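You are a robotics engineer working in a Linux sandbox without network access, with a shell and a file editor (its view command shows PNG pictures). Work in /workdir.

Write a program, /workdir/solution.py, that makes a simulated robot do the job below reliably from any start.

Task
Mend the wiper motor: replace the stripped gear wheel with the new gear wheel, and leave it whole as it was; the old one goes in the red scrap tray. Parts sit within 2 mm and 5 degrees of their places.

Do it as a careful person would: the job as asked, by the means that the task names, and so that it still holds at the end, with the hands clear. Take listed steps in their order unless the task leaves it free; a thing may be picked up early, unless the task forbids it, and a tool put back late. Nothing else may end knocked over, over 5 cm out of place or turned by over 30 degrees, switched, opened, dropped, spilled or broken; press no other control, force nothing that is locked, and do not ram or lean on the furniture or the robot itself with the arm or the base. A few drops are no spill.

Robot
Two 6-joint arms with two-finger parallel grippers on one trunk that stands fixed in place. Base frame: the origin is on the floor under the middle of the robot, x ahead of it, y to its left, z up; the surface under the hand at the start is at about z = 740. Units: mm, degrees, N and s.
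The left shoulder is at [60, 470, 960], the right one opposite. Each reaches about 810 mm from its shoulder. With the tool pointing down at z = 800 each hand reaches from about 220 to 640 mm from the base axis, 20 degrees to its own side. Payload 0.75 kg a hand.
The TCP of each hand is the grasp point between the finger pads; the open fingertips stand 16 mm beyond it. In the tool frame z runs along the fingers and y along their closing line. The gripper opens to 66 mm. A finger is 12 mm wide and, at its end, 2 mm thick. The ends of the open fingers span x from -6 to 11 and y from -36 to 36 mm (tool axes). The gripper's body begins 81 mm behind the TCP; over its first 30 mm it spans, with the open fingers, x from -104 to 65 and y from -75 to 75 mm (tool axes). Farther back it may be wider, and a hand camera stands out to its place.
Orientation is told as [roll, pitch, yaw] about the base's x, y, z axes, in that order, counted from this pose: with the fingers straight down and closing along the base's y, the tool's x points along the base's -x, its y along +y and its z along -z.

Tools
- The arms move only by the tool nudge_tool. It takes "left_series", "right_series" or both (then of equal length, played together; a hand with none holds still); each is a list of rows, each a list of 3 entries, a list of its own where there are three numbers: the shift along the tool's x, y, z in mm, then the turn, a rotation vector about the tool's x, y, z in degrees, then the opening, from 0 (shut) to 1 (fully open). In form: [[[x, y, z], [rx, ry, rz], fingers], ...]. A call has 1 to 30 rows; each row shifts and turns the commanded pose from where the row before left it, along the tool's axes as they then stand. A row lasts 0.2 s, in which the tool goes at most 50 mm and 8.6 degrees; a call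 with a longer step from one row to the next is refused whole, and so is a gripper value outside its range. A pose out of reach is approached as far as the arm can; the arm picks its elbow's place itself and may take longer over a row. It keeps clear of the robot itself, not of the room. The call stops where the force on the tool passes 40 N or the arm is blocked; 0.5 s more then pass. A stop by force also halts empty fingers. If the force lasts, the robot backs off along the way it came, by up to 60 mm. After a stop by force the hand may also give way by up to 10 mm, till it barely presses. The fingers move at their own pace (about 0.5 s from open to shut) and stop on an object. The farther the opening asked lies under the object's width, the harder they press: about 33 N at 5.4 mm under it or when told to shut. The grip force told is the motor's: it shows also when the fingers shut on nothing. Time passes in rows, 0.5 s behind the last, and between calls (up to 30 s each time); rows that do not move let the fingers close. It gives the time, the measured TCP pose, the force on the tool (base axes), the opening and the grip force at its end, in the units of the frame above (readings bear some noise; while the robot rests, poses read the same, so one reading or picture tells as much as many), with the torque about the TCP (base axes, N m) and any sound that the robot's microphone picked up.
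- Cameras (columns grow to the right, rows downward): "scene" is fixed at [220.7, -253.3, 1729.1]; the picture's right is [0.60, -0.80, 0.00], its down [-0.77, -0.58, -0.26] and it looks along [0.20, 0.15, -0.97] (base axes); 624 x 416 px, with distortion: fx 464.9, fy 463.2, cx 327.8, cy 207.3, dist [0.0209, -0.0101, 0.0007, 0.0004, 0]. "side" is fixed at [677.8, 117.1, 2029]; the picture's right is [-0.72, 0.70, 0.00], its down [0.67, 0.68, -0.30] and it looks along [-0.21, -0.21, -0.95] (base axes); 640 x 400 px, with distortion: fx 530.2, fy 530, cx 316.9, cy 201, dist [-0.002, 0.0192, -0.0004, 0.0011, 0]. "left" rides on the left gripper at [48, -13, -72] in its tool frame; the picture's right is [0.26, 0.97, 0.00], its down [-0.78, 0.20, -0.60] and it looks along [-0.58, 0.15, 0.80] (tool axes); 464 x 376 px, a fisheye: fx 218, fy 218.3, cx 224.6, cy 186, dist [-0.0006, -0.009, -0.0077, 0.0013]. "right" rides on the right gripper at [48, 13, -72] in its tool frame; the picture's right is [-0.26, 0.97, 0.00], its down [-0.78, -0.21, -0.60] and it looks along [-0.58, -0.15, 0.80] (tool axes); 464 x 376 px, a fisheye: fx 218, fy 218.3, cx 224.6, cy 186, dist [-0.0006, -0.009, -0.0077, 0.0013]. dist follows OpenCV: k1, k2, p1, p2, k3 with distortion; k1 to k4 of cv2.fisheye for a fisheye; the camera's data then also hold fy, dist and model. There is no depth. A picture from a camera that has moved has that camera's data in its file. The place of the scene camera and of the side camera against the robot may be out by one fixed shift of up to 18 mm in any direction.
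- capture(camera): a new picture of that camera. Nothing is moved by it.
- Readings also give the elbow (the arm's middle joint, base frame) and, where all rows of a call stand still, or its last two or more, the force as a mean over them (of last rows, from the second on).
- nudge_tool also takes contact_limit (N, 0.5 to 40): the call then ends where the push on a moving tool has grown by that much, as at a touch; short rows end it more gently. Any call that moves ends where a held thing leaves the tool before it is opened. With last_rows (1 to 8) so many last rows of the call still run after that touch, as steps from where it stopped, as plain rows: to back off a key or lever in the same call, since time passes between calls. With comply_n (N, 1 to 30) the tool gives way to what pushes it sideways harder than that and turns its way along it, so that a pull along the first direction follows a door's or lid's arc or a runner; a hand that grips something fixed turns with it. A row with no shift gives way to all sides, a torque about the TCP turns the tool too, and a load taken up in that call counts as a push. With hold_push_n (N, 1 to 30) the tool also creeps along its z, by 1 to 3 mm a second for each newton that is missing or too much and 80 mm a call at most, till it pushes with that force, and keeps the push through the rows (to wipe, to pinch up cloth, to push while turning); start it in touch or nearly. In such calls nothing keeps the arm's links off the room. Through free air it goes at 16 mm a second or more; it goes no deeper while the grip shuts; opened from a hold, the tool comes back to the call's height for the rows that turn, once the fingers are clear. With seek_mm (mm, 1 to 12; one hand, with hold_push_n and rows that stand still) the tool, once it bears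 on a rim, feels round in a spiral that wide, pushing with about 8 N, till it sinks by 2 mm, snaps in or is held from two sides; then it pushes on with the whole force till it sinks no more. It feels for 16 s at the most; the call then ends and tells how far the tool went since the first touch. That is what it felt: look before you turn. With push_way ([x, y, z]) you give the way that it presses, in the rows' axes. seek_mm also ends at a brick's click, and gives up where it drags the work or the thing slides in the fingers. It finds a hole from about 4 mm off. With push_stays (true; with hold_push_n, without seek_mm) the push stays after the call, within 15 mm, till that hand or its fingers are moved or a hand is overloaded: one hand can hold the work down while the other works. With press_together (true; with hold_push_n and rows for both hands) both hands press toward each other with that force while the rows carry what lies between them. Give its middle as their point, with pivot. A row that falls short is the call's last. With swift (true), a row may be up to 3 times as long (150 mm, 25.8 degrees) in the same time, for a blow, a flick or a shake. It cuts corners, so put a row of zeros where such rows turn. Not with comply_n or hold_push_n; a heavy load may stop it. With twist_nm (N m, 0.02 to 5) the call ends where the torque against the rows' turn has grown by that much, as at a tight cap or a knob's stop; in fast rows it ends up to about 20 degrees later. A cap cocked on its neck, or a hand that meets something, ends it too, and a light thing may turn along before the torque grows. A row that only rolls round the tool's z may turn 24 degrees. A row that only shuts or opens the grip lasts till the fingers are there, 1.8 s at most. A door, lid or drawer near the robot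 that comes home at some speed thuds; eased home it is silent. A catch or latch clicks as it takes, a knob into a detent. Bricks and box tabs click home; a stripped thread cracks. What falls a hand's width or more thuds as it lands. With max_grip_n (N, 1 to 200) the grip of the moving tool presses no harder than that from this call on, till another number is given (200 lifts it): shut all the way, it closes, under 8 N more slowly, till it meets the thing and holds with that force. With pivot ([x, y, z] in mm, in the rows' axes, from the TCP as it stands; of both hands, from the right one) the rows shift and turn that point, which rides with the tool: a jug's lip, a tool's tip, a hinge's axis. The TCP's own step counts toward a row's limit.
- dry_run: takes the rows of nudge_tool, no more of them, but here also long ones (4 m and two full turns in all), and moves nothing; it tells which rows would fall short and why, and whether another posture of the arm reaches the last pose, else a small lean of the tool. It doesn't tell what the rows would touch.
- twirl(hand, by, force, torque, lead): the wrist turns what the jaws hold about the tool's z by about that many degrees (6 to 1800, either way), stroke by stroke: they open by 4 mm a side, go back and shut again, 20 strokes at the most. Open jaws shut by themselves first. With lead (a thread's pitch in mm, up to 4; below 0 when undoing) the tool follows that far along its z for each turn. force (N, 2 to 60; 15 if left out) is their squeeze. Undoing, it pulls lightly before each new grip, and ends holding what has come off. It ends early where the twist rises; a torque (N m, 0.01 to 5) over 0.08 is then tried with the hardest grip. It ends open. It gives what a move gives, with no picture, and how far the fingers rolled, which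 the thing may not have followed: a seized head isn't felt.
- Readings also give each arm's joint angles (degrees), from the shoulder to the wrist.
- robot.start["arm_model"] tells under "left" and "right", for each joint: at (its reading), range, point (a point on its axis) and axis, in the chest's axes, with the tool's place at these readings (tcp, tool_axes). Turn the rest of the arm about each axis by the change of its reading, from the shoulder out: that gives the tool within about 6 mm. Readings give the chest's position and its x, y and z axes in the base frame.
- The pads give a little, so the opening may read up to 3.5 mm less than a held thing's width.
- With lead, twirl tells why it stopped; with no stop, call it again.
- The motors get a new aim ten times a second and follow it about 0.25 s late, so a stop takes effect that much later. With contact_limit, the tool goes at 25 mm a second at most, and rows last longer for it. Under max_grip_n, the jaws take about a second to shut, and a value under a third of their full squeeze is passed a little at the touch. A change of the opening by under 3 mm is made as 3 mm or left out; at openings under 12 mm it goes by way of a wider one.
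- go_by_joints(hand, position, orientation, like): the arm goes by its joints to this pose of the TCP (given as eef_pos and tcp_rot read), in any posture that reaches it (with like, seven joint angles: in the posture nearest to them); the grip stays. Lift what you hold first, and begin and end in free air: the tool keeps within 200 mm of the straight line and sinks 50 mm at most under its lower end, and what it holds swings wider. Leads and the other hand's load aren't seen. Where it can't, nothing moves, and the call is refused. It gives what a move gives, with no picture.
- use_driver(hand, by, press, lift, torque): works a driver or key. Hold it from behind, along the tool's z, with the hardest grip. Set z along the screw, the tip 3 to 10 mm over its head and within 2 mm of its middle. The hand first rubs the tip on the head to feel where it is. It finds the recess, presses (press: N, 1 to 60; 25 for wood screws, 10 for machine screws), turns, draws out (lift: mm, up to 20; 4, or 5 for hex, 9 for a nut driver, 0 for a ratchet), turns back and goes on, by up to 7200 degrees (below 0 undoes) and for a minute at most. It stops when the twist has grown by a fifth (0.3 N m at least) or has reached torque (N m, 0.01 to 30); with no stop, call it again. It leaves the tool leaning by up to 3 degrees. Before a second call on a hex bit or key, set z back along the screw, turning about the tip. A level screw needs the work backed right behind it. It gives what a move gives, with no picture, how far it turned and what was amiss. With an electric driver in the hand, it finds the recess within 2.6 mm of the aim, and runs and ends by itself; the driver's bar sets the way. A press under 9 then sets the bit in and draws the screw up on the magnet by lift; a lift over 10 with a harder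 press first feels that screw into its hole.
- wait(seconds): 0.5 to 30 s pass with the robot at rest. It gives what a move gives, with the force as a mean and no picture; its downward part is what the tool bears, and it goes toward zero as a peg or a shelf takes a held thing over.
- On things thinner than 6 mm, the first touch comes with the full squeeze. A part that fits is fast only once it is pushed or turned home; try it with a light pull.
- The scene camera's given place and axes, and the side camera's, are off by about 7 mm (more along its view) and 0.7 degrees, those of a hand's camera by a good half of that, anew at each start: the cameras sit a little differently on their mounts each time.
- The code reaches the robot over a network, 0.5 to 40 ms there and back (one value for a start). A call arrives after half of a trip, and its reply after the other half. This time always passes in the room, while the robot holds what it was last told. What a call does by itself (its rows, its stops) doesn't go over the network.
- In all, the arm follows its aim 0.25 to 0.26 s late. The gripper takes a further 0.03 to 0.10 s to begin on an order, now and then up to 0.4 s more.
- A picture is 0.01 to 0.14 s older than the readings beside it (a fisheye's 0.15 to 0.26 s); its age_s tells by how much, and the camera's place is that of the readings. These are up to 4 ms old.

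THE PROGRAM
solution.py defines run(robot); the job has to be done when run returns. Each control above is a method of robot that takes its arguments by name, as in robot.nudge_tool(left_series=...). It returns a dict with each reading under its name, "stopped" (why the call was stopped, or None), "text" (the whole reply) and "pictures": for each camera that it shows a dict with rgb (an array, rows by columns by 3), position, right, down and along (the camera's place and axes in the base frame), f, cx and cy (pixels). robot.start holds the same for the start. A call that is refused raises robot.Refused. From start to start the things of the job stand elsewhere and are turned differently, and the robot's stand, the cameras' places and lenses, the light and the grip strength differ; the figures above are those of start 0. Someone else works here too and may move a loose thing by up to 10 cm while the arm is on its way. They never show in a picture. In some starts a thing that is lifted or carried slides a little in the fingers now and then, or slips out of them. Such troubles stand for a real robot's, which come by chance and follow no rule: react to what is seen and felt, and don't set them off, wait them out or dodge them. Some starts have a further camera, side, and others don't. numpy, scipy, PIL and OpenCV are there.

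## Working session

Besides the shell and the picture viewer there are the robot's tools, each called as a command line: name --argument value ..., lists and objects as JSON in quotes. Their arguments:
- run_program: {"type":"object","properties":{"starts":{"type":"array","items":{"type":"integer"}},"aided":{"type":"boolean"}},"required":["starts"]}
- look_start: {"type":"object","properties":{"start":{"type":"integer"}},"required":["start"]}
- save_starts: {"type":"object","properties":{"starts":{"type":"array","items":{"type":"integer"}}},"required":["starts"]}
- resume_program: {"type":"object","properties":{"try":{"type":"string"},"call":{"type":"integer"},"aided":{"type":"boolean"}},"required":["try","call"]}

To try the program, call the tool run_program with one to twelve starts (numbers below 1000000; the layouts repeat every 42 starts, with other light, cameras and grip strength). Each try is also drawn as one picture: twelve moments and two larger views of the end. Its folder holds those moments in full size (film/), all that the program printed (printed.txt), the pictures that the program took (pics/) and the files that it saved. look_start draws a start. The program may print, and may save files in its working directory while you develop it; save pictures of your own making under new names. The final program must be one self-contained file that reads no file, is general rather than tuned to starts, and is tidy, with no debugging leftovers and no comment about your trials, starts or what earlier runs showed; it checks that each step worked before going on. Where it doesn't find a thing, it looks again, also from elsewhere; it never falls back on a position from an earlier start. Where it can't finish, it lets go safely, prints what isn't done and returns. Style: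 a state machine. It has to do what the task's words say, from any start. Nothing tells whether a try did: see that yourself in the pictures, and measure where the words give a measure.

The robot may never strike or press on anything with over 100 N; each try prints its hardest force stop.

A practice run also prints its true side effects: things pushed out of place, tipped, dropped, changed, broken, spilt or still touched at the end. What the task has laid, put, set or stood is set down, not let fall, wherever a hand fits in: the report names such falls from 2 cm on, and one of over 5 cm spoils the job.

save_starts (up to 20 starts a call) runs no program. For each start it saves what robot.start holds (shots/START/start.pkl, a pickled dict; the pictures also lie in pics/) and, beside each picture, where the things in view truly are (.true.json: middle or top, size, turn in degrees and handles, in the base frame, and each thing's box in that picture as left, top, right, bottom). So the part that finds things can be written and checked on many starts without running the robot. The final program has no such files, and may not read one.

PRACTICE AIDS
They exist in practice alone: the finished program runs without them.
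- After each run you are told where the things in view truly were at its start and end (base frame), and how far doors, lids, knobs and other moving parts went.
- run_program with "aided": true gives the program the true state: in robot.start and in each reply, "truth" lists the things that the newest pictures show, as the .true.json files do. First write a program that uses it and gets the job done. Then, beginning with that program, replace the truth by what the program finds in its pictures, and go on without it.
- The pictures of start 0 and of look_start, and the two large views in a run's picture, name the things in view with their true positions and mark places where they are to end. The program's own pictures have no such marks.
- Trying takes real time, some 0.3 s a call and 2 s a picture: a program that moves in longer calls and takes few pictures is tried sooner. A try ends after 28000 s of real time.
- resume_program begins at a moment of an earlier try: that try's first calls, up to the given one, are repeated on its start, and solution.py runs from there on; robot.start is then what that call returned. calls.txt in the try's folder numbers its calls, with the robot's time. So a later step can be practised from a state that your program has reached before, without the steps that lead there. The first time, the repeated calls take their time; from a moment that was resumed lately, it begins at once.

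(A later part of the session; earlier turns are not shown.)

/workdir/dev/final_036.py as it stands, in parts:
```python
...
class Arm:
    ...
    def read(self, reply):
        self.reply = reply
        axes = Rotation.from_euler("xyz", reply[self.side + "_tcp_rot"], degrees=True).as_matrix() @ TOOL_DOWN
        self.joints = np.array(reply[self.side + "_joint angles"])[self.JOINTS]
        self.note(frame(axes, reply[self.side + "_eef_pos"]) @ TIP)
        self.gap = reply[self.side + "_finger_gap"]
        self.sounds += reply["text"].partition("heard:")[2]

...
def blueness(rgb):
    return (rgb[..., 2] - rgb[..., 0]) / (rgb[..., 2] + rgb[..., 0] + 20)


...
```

run_program --starts '[42037,42038,42039,42040,42041,42042,53119,64230,75341,86452,97563,108674]'

```text
start 42037: the program ran to its end; ended at 358 s after 332 calls; force stops 0; side effects: none; picture: runs/043_start42037/film.png
truly, at the start (base frame, mm): new gear wheel middle [334.0, -306.0, 761.0], turned 116.0 degrees; gear case cover middle [377.0, 9.0, 805.0], turned -90.0 degrees; scrap top [457.0, -215.0, 756.0], turned -90.0 degrees; wiper motor middle [392.0, -37.0, 778.0], turned -90.0 degrees; yellow work board middle [402.0, -10.0, 761.0], turned -90.0 degrees; red scrap tray middle [457.0, -215.0, 767.0], turned -90.0 degrees; wiper motor leaflet middle [764.0, 18.0, 873.0], turned -78.0 degrees
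truly, at the end (base frame, mm): new gear wheel middle [378.0, 9.0, 783.0], turned -142.0 degrees; gear case cover middle [378.0, 9.0, 805.0], turned -90.0 degrees; stripped gear wheel middle [459.0, -214.0, 783.0], turned -123.0 degrees; scrap top [457.0, -215.0, 756.0], turned -90.0 degrees; wiper motor middle [392.0, -37.0, 778.0], turned -91.0 degrees; red scrap tray middle [457.0, -215.0, 767.0], turned -90.0 degrees; yellow work board middle [402.0, -10.0, 761.0], turned -90.0 degrees
done: the motor is mended and the old wheel is scrapped

start 42038: the program ran to its end; ended at 402 s after 363 calls; force stops 0; side effects: none; picture: runs/043_start42038/film.png
truly, at the start (base frame, mm): new gear wheel middle [323.0, -300.0, 779.0], turned 30.0 degrees; gear case cover middle [427.0, -41.0, 805.0], turned -90.0 degrees; scrap top [507.0, -265.0, 756.0], turned -90.0 degrees; wiper motor middle [442.0, -87.0, 778.0], turned -90.0 degrees; yellow work board middle [452.0, -60.0, 761.0], turned -90.0 degrees; red scrap tray middle [507.0, -265.0, 767.0], turned -90.0 degrees
truly, at the end (base frame, mm): new gear wheel middle [427.0, -39.0, 783.0], turned -20.0 degrees; gear case cover middle [427.0, -40.0, 805.0], turned -86.0 degrees; stripped gear wheel middle [507.0, -264.0, 783.0], turned -117.0 degrees; scrap top [507.0, -265.0, 756.0], turned -90.0 degrees; wiper motor middle [441.0, -86.0, 778.0], turned -91.0 degrees; yellow work board middle [452.0, -60.0, 761.0], turned -90.0 degrees; red scrap tray middle [507.0, -265.0, 767.0], turned -90.0 degrees
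stopped: stopped in row 12 (right hand): the held thing left the tool; the commanded pose is now the measured one
done: the motor is mended and the old wheel is scrapped

start 42039: the program ran to its end; ended at 384 s after 355 calls; force stops 0; side effects: none; picture: runs/043_start42039/film.png
truly, at the start (base frame, mm): new gear wheel middle [315.0, -153.0, 779.0], turned 117.0 degrees; gear case cover middle [427.0, -41.0, 805.0], turned -90.0 degrees; scrap top [507.0, -265.0, 756.0], turned -90.0 degrees; wiper motor middle [442.0, -87.0, 778.0], turned -90.0 degrees; yellow work board middle [452.0, -60.0, 761.0], turned -90.0 degrees; red scrap tray middle [507.0, -265.0, 767.0], turned -90.0 degrees
truly, at the end (base frame, mm): new gear wheel middle [427.0, -40.0, 783.0], turned 133.0 degrees; gear case cover middle [427.0, -40.0, 805.0], turned -85.0 degrees; stripped gear wheel middle [508.0, -264.0, 783.0], turned -119.0 degrees; scrap top [507.0, -265.0, 756.0], turned -90.0 degrees; wiper motor middle [441.0, -86.0, 778.0], turned -91.0 degrees; yellow work board middle [452.0, -60.0, 761.0], turned -90.0 degrees; red scrap tray middle [507.0, -265.0, 767.0], turned -90.0 degrees
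stopped: stopped in row 8 (right hand): the held thing left the tool; the commanded pose is now the measured one
done: the motor is mended and the old wheel is scrapped

start 42040: the program ran to its end; ended at 351 s after 322 calls; force stops 0; side effects: none; picture: runs/043_start42040/film.png
truly, at the start (base frame, mm): new gear wheel middle [285.0, -173.0, 779.0], turned 115.0 degrees; gear case cover middle [377.0, 9.0, 805.0], turned -90.0 degrees; scrap top [457.0, -215.0, 756.0], turned -90.0 degrees; red scrap tray middle [457.0, -215.0, 767.0], turned -90.0 degrees; wiper motor middle [392.0, -37.0, 778.0], turned -90.0 degrees; yellow work board middle [402.0, -10.0, 761.0], turned -90.0 degrees
truly, at the end (base frame, mm): new gear wheel middle [378.0, 10.0, 783.0], turned 125.0 degrees; gear case cover middle [378.0, 10.0, 805.0], turned -96.0 degrees; stripped gear wheel middle [459.0, -212.0, 783.0], turned -109.0 degrees; scrap top [457.0, -215.0, 756.0], turned -90.0 degrees; wiper motor middle [392.0, -37.0, 778.0], turned -91.0 degrees; red scrap tray middle [457.0, -215.0, 767.0], turned -90.0 degrees; yellow work board middle [402.0, -10.0, 761.0], turned -90.0 degrees
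done: the motor is mended and the old wheel is scrapped

start 42041: the program ran to its end; ended at 397 s after 381 calls; force stops 0; side effects: none; picture: runs/043_start42041/film.png
truly, at the start (base frame, mm): new gear wheel middle [319.0, -243.0, 779.0], turned 7.0 degrees; gear case cover middle [377.0, 9.0, 805.0], turned -90.0 degrees; scrap top [457.0, -215.0, 756.0], turned -90.0 degrees; wiper motor middle [392.0, -37.0, 778.0], turned -90.0 degrees; yellow work board middle [402.0, -10.0, 761.0], turned -90.0 degrees; red scrap tray middle [457.0, -215.0, 767.0], turned -90.0 degrees; wiper motor leaflet middle [710.0, -19.0, 873.0], turned -92.0 degrees
truly, at the end (base frame, mm): new gear wheel middle [378.0, 9.0, 783.0], turned 28.0 degrees; gear case cover middle [378.0, 9.0, 805.0], turned -94.0 degrees; stripped gear wheel middle [456.0, -215.0, 783.0], turned -121.0 degrees; scrap top [457.0, -215.0, 756.0], turned -90.0 degrees; wiper motor middle [391.0, -37.0, 778.0], turned -91.0 degrees; red scrap tray middle [457.0, -215.0, 767.0], turned -90.0 degrees; yellow work board middle [402.0, -10.0, 761.0], turned -90.0 degrees; wiper motor leaflet middle [710.0, -19.0, 873.0], turned -92.0 degrees
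stopped: stopped in row 8 (right hand): the held thing left the tool; the commanded pose is now the measured one
done: the motor is mended and the old wheel is scrapped

start 42042: the program ran to its end; ended at 361 s after 332 calls; force stops 0; side effects: none; picture: runs/043_start42042/film.png
truly, at the start (base frame, mm): new gear wheel middle [321.0, -183.0, 779.0], turned -94.0 degrees; gear case cover middle [427.0, -41.0, 805.0], turned -90.0 degrees; scrap top [507.0, -265.0, 756.0], turned -90.0 degrees; wiper motor middle [442.0, -87.0, 778.0], turned -90.0 degrees; yellow work board middle [452.0, -60.0, 761.0], turned -90.0 degrees; red scrap tray middle [507.0, -265.0, 767.0], turned -90.0 degrees
truly, at the end (base frame, mm): new gear wheel middle [427.0, -41.0, 783.0], turned -94.0 degrees; gear case cover middle [427.0, -41.0, 805.0], turned -88.0 degrees; stripped gear wheel middle [508.0, -265.0, 783.0], turned -119.0 degrees; scrap top [507.0, -265.0, 756.0], turned -90.0 degrees; wiper motor middle [441.0, -88.0, 778.0], turned -91.0 degrees; yellow work board middle [451.0, -60.0, 761.0], turned -90.0 degrees; red scrap tray middle [507.0, -265.0, 767.0], turned -90.0 degrees
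done: the motor is mended and the old wheel is scrapped

start 53119: the program ran to its end; ended at 344 s after 319 calls; force stops 0; side effects: none; picture: runs/043_start53119/film.png
truly, at the start (base frame, mm): new gear wheel middle [306.0, -233.0, 779.0], turned 95.0 degrees; gear case cover middle [377.0, 9.0, 805.0], turned -90.0 degrees; scrap top [457.0, -215.0, 756.0], turned -90.0 degrees; red scrap tray middle [457.0, -215.0, 767.0], turned -90.0 degrees; wiper motor middle [392.0, -37.0, 778.0], turned -90.0 degrees; yellow work board middle [402.0, -10.0, 761.0], turned -90.0 degrees
truly, at the end (base frame, mm): new gear wheel middle [378.0, 10.0, 783.0], turned 113.0 degrees; gear case cover middle [378.0, 10.0, 805.0], turned -90.0 degrees; stripped gear wheel middle [455.0, -214.0, 783.0], turned -126.0 degrees; scrap top [457.0, -215.0, 756.0], turned -90.0 degrees; wiper motor middle [392.0, -37.0, 778.0], turned -91.0 degrees; red scrap tray middle [457.0, -215.0, 767.0], turned -90.0 degrees; yellow work board middle [402.0, -10.0, 761.0], turned -90.0 degrees; wiper motor leaflet middle [731.0, -62.0, 873.0], turned -97.0 degrees
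stopped: stopped in row 8 (right hand): the held thing left the tool; the commanded pose is now the measured one
done: the motor is mended and the old wheel is scrapped

start 64230: the program ran to its end; ended at 323 s after 300 calls; force stops 0; side effects: none; picture: runs/043_start64230/film.png
truly, at the start (base frame, mm): new gear wheel middle [294.0, -198.0, 779.0], turned -134.0 degrees; gear case cover middle [377.0, 9.0, 805.0], turned -90.0 degrees; scrap top [457.0, -215.0, 756.0], turned -90.0 degrees; wiper motor middle [392.0, -37.0, 778.0], turned -90.0 degrees; yellow work board middle [402.0, -10.0, 761.0], turned -90.0 degrees; red scrap tray middle [457.0, -215.0, 767.0], turned -90.0 degrees; wiper motor leaflet middle [732.0, -30.0, 873.0], turned -83.0 degrees
truly, at the end (base frame, mm): new gear wheel middle [378.0, 10.0, 783.0], turned -120.0 degrees; gear case cover middle [378.0, 10.0, 805.0], turned -88.0 degrees; stripped gear wheel middle [456.0, -213.0, 783.0], turned -118.0 degrees; scrap top [457.0, -215.0, 756.0], turned -90.0 degrees; wiper motor middle [392.0, -36.0, 778.0], turned -91.0 degrees; red scrap tray middle [457.0, -215.0, 767.0], turned -90.0 degrees; yellow work board middle [402.0, -10.0, 761.0], turned -90.0 degrees; wiper motor leaflet middle [732.0, -30.0, 873.0], turned -83.0 degrees
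done: the motor is mended and the old wheel is scrapped

start 75341: the program ran to its end; ended at 325 s after 303 calls; force stops 0; side effects: none; picture: runs/043_start75341/film.png
truly, at the start (base frame, mm): new gear wheel middle [321.0, -279.0, 779.0], turned -26.0 degrees; gear case cover middle [427.0, -41.0, 805.0], turned -90.0 degrees; scrap top [507.0, -265.0, 756.0], turned -90.0 degrees; wiper motor middle [442.0, -87.0, 778.0], turned -90.0 degrees; yellow work board middle [452.0, -60.0, 761.0], turned -90.0 degrees; red scrap tray middle [507.0, -265.0, 767.0], turned -90.0 degrees
truly, at the end (base frame, mm): new gear wheel middle [427.0, -41.0, 783.0], turned -16.0 degrees; gear case cover middle [427.0, -41.0, 805.0], turned -88.0 degrees; stripped gear wheel middle [507.0, -264.0, 783.0], turned -118.0 degrees; scrap top [507.0, -265.0, 756.0], turned -90.0 degrees; wiper motor middle [441.0, -87.0, 778.0], turned -90.0 degrees; yellow work board middle [452.0, -60.0, 761.0], turned -90.0 degrees; red scrap tray middle [507.0, -265.0, 767.0], turned -90.0 degrees
done: the motor is mended and the old wheel is scrapped

start 86452: the program ran to its end; ended at 335 s after 314 calls; force stops 0; side effects: none; picture: runs/043_start86452/film.png
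truly, at the start (base frame, mm): new gear wheel middle [332.0, -228.0, 779.0], turned -80.0 degrees; gear case cover middle [377.0, 9.0, 805.0], turned -90.0 degrees; scrap top [457.0, -215.0, 756.0], turned -90.0 degrees; wiper motor middle [392.0, -37.0, 778.0], turned -90.0 degrees; red scrap tray middle [457.0, -215.0, 767.0], turned -90.0 degrees; yellow work board middle [402.0, -10.0, 761.0], turned -90.0 degrees
truly, at the end (base frame, mm): new gear wheel middle [377.0, 9.0, 783.0], turned -56.0 degrees; gear case cover middle [377.0, 8.0, 805.0], turned -88.0 degrees; stripped gear wheel middle [458.0, -215.0, 783.0], turned -120.0 degrees; scrap top [457.0, -216.0, 756.0], turned -90.0 degrees; wiper motor middle [391.0, -38.0, 778.0], turned -91.0 degrees; red scrap tray middle [457.0, -216.0, 767.0], turned -90.0 degrees; yellow work board middle [401.0, -11.0, 761.0], turned -90.0 degrees
done: the motor is mended and the old wheel is scrapped

start 97563: the program ran to its end; ended at 486 s after 437 calls; force stops 0; side effects: none; picture: runs/043_start97563/film.png
truly, at the start (base frame, mm): new gear wheel middle [315.0, -153.0, 779.0], turned 117.0 degrees; gear case cover middle [427.0, -41.0, 805.0], turned -90.0 degrees; scrap top [507.0, -265.0, 756.0], turned -90.0 degrees; red scrap tray middle [507.0, -265.0, 767.0], turned -90.0 degrees; wiper motor middle [442.0, -87.0, 778.0], turned -90.0 degrees; yellow work board middle [452.0, -60.0, 761.0], turned -90.0 degrees
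truly, at the end (base frame, mm): new gear wheel middle [428.0, -40.0, 783.0], turned 166.0 degrees; gear case cover middle [428.0, -40.0, 805.0], turned -89.0 degrees; stripped gear wheel middle [507.0, -263.0, 783.0], turned -120.0 degrees; scrap top [507.0, -265.0, 756.0], turned -90.0 degrees; wiper motor middle [442.0, -86.0, 778.0], turned -91.0 degrees; yellow work board middle [452.0, -60.0, 761.0], turned -90.0 degrees; red scrap tray middle [507.0, -265.0, 767.0], turned -90.0 degrees
stopped: the arm fell short
done: the motor is mended and the old wheel is scrapped

start 108674: the program ran to its end; ended at 372 s after 337 calls; force stops 0; side effects: none; picture: runs/043_start108674/film.png
truly, at the start (base frame, mm): new gear wheel middle [321.0, -9.0, 779.0], turned 66.0 degrees; gear case cover middle [427.0, 9.0, 805.0], turned -90.0 degrees; scrap top [507.0, -215.0, 756.0], turned -90.0 degrees; wiper motor middle [442.0, -37.0, 778.0], turned -90.0 degrees; yellow work board middle [452.0, -10.0, 761.0], turned -90.0 degrees; red scrap tray middle [507.0, -215.0, 767.0], turned -90.0 degrees
truly, at the end (base frame, mm): new gear wheel middle [427.0, 9.0, 783.0], turned 55.0 degrees; gear case cover middle [427.0, 9.0, 805.0], turned -88.0 degrees; stripped gear wheel middle [505.0, -215.0, 783.0], turned -109.0 degrees; scrap top [507.0, -215.0, 756.0], turned -90.0 degrees; wiper motor middle [441.0, -38.0, 778.0], turned -91.0 degrees; red scrap tray middle [507.0, -215.0, 767.0], turned -90.0 degrees; yellow work board middle [452.0, -10.0, 761.0], turned -90.0 degrees
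done: the motor is mended and the old wheel is scrapped
```

```bash
cd /workdir && cat dev/discs.py; ls runs/043_start42038/pics | tail -12 | tr '\n' ' '; echo; tail -30 runs/043_start42038/calls.txt | cut -c1-150; for s in 42038 42039 42041 53119 97563; do echo == $s; grep -n -i "left the tool\|stopped\|out of reach" runs/043_start$s/calls.txt | cut -c1-200; done
```

```text
"""montage: for each run, the last hand picture that shows the blue hub uncovered at the case (before the cover is fetched)"""
import sys,glob,json,cv2,numpy as np
exec(open('/workdir/dev/final_036.py').read())
tiles=[]
for pre in sys.argv[1:]:
  for d in sorted(glob.glob(f'/workdir/runs/{pre}*')):
    best=None
    for f in sorted(glob.glob(d+'/pics/*_right.png'))[::-1]:
        rgb=cv2.imread(f)[...,::-1].astype(np.float32)
        m=((blueness(rgb)>0.25)&(rgb[...,2]>70)).astype(np.uint8); m[275:]=0; m[:, :120]=0; m[:,330:]=0; m[:60]=0
        n,lab,st,c=cv2.connectedComponentsWithStats(m)
        if n>1 and st[1:,4].max()>600:
            k=1+st[1:,4].argmax(); x,y=c[k].astype(int)
            t=cv2.copyMakeBorder(cv2.imread(f),100,100,100,100,0)[y+100-85:y+100+65,x+100-90:x+100+90]
            t=cv2.resize(t,(204,170)); cv2.putText(t,d[-6:].lstrip('t')+' '+f[-13:-10],(2,12),0,0.45,(0,0,255),1); tiles.append(t); break
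    else: print('none',d)
while len(tiles)%6: tiles.append(tiles[0]*0)
cv2.imwrite('/workdir/dev/a.png',np.vstack([np.hstack(tiles[i:i+6]) for i in range(0,len(tiles),6)]))
389_right.json 389_right.png 391_right.json 391_right.png 393_right.json 393_right.png 395_right.json 395_right.png 397_right.json 397_right.png 402_right.json 402_right.png 
334 367.9 s nudge_tool
335 367.9 s capture
336 368.0 s dry_run
337 368.1 s dry_run
338 368.1 s dry_run
339 370.7 s nudge_tool
340 373.3 s nudge_tool
341 373.3 s capture
342 375.7 s nudge_tool
343 375.7 s capture
344 377.8 s nudge_tool
345 377.9 s capture
346 379.5 s nudge_tool
347 379.5 s capture
348 381.9 s nudge_tool
349 381.9 s capture
350 383.9 s nudge_tool
351 383.9 s capture
352 386.7 s nudge_tool
353 386.8 s capture
354 389.4 s nudge_tool
355 389.4 s capture
356 391.8 s nudge_tool
357 391.8 s capture
358 393.4 s nudge_tool
359 395.6 s nudge_tool
360 398.5 s nudge_tool
361 398.5 s capture
362 398.6 s dry_run
363 402.0 s nudge_tool
== 42038
== 42039
== 42041
== 53119
== 97563
```

View /workdir/runs/043_start53119/film.png

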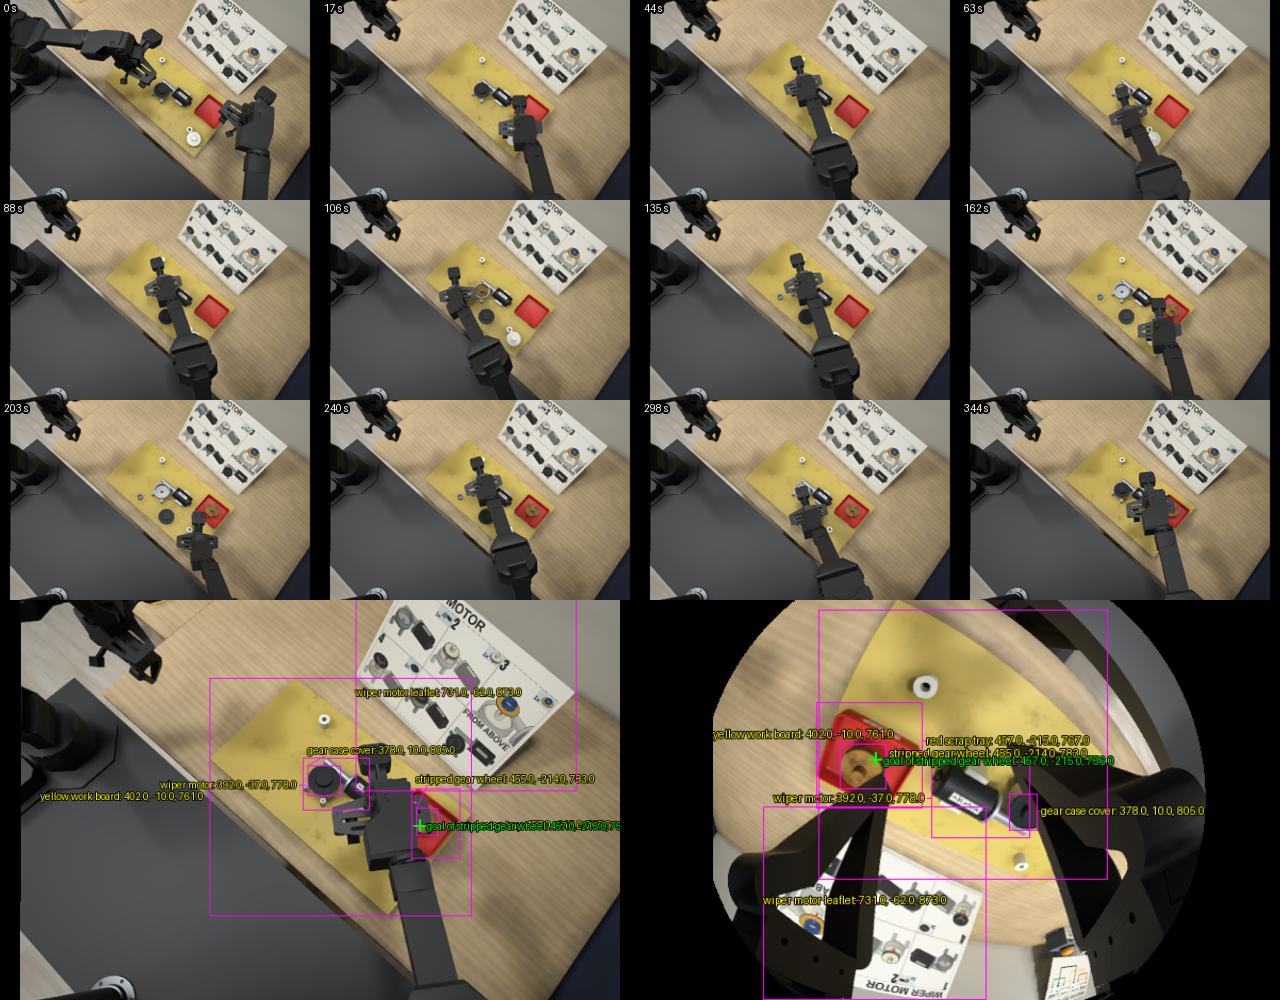

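```bash
cd /workdir && python3 dev/discs.py 043_ && cmp solution.py runs/043_start108674/solution.py && echo "solution.py is the file last run"
```

```text
solution.py is the file last run
```

View /workdir/dev/a.png

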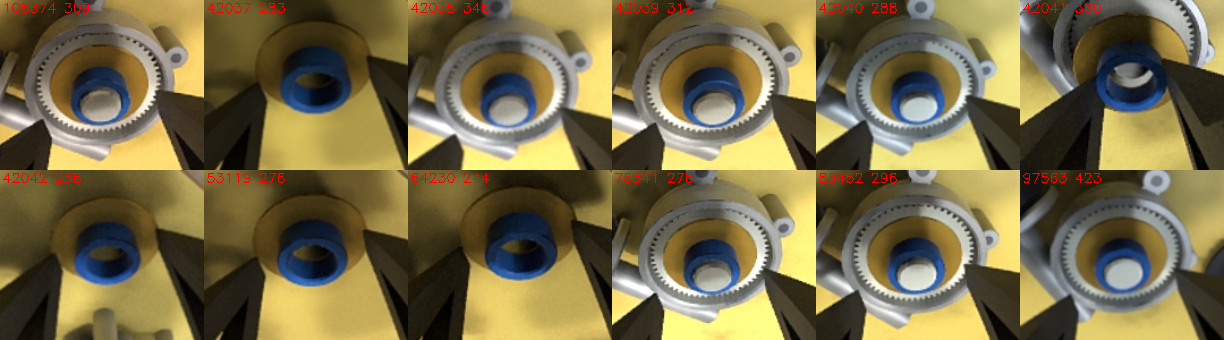

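```bash
cd /workdir && cat > /tmp/d2.py <<'E'
import glob,cv2,numpy as np
exec(open('/workdir/dev/final_036.py').read())
rows=[]
for s in (42037,42041,42042,53119,64230):
    tiles=[]
    for f in sorted(glob.glob(f'/workdir/runs/043_start{s}/pics/*_right.png'))[::-1]:
        im=cv2.imread(f); rgb=im[...,::-1].astype(np.float32)
        m=((blueness(rgb)>0.15)&(rgb[...,2]>45)).astype(np.uint8); m[275:]=0; m[:,:120]=0; m[:,330:]=0; m[:60]=0
        n,lab,st,c=cv2.connectedComponentsWithStats(m)
        if n>1 and st[1:,4].max()>350:
            x,y=c[1+st[1:,4].argmax()].astype(int)
            t=cv2.resize(cv2.copyMakeBorder(im,100,100,100,100,0)[y+15:y+165,x+10:x+190],(204,170))
            cv2.putText(t,f'{s} {f[-13:-10]}',(2,12),0,0.45,(0,0,255),1); tiles.append(t)
            if len(tiles)==3: break
    rows.append(np.vstack(tiles))
cv2.imwrite('/workdir/dev/b.png',np.hstack(rows))
E
python3 /tmp/d2.py
```

```text
(no output)
```

View /workdir/dev/b.png

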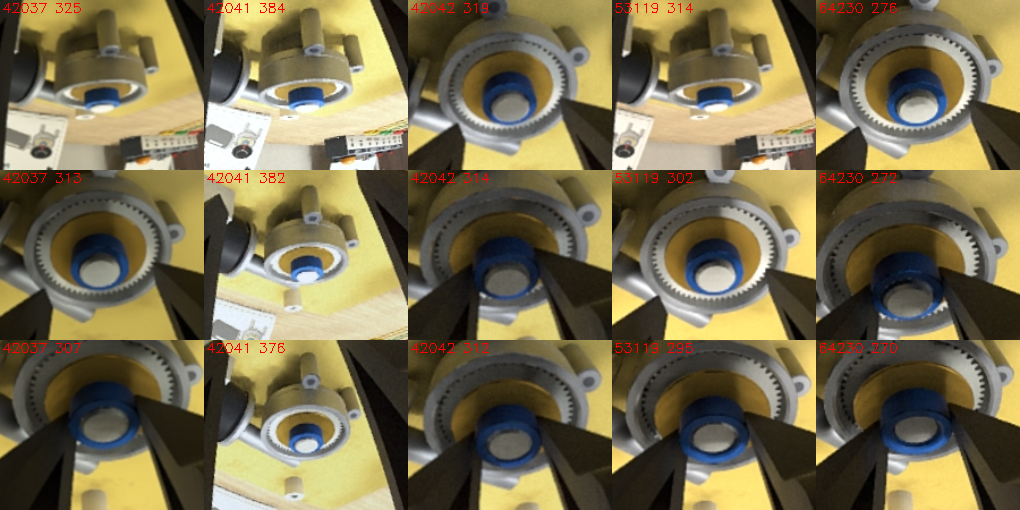

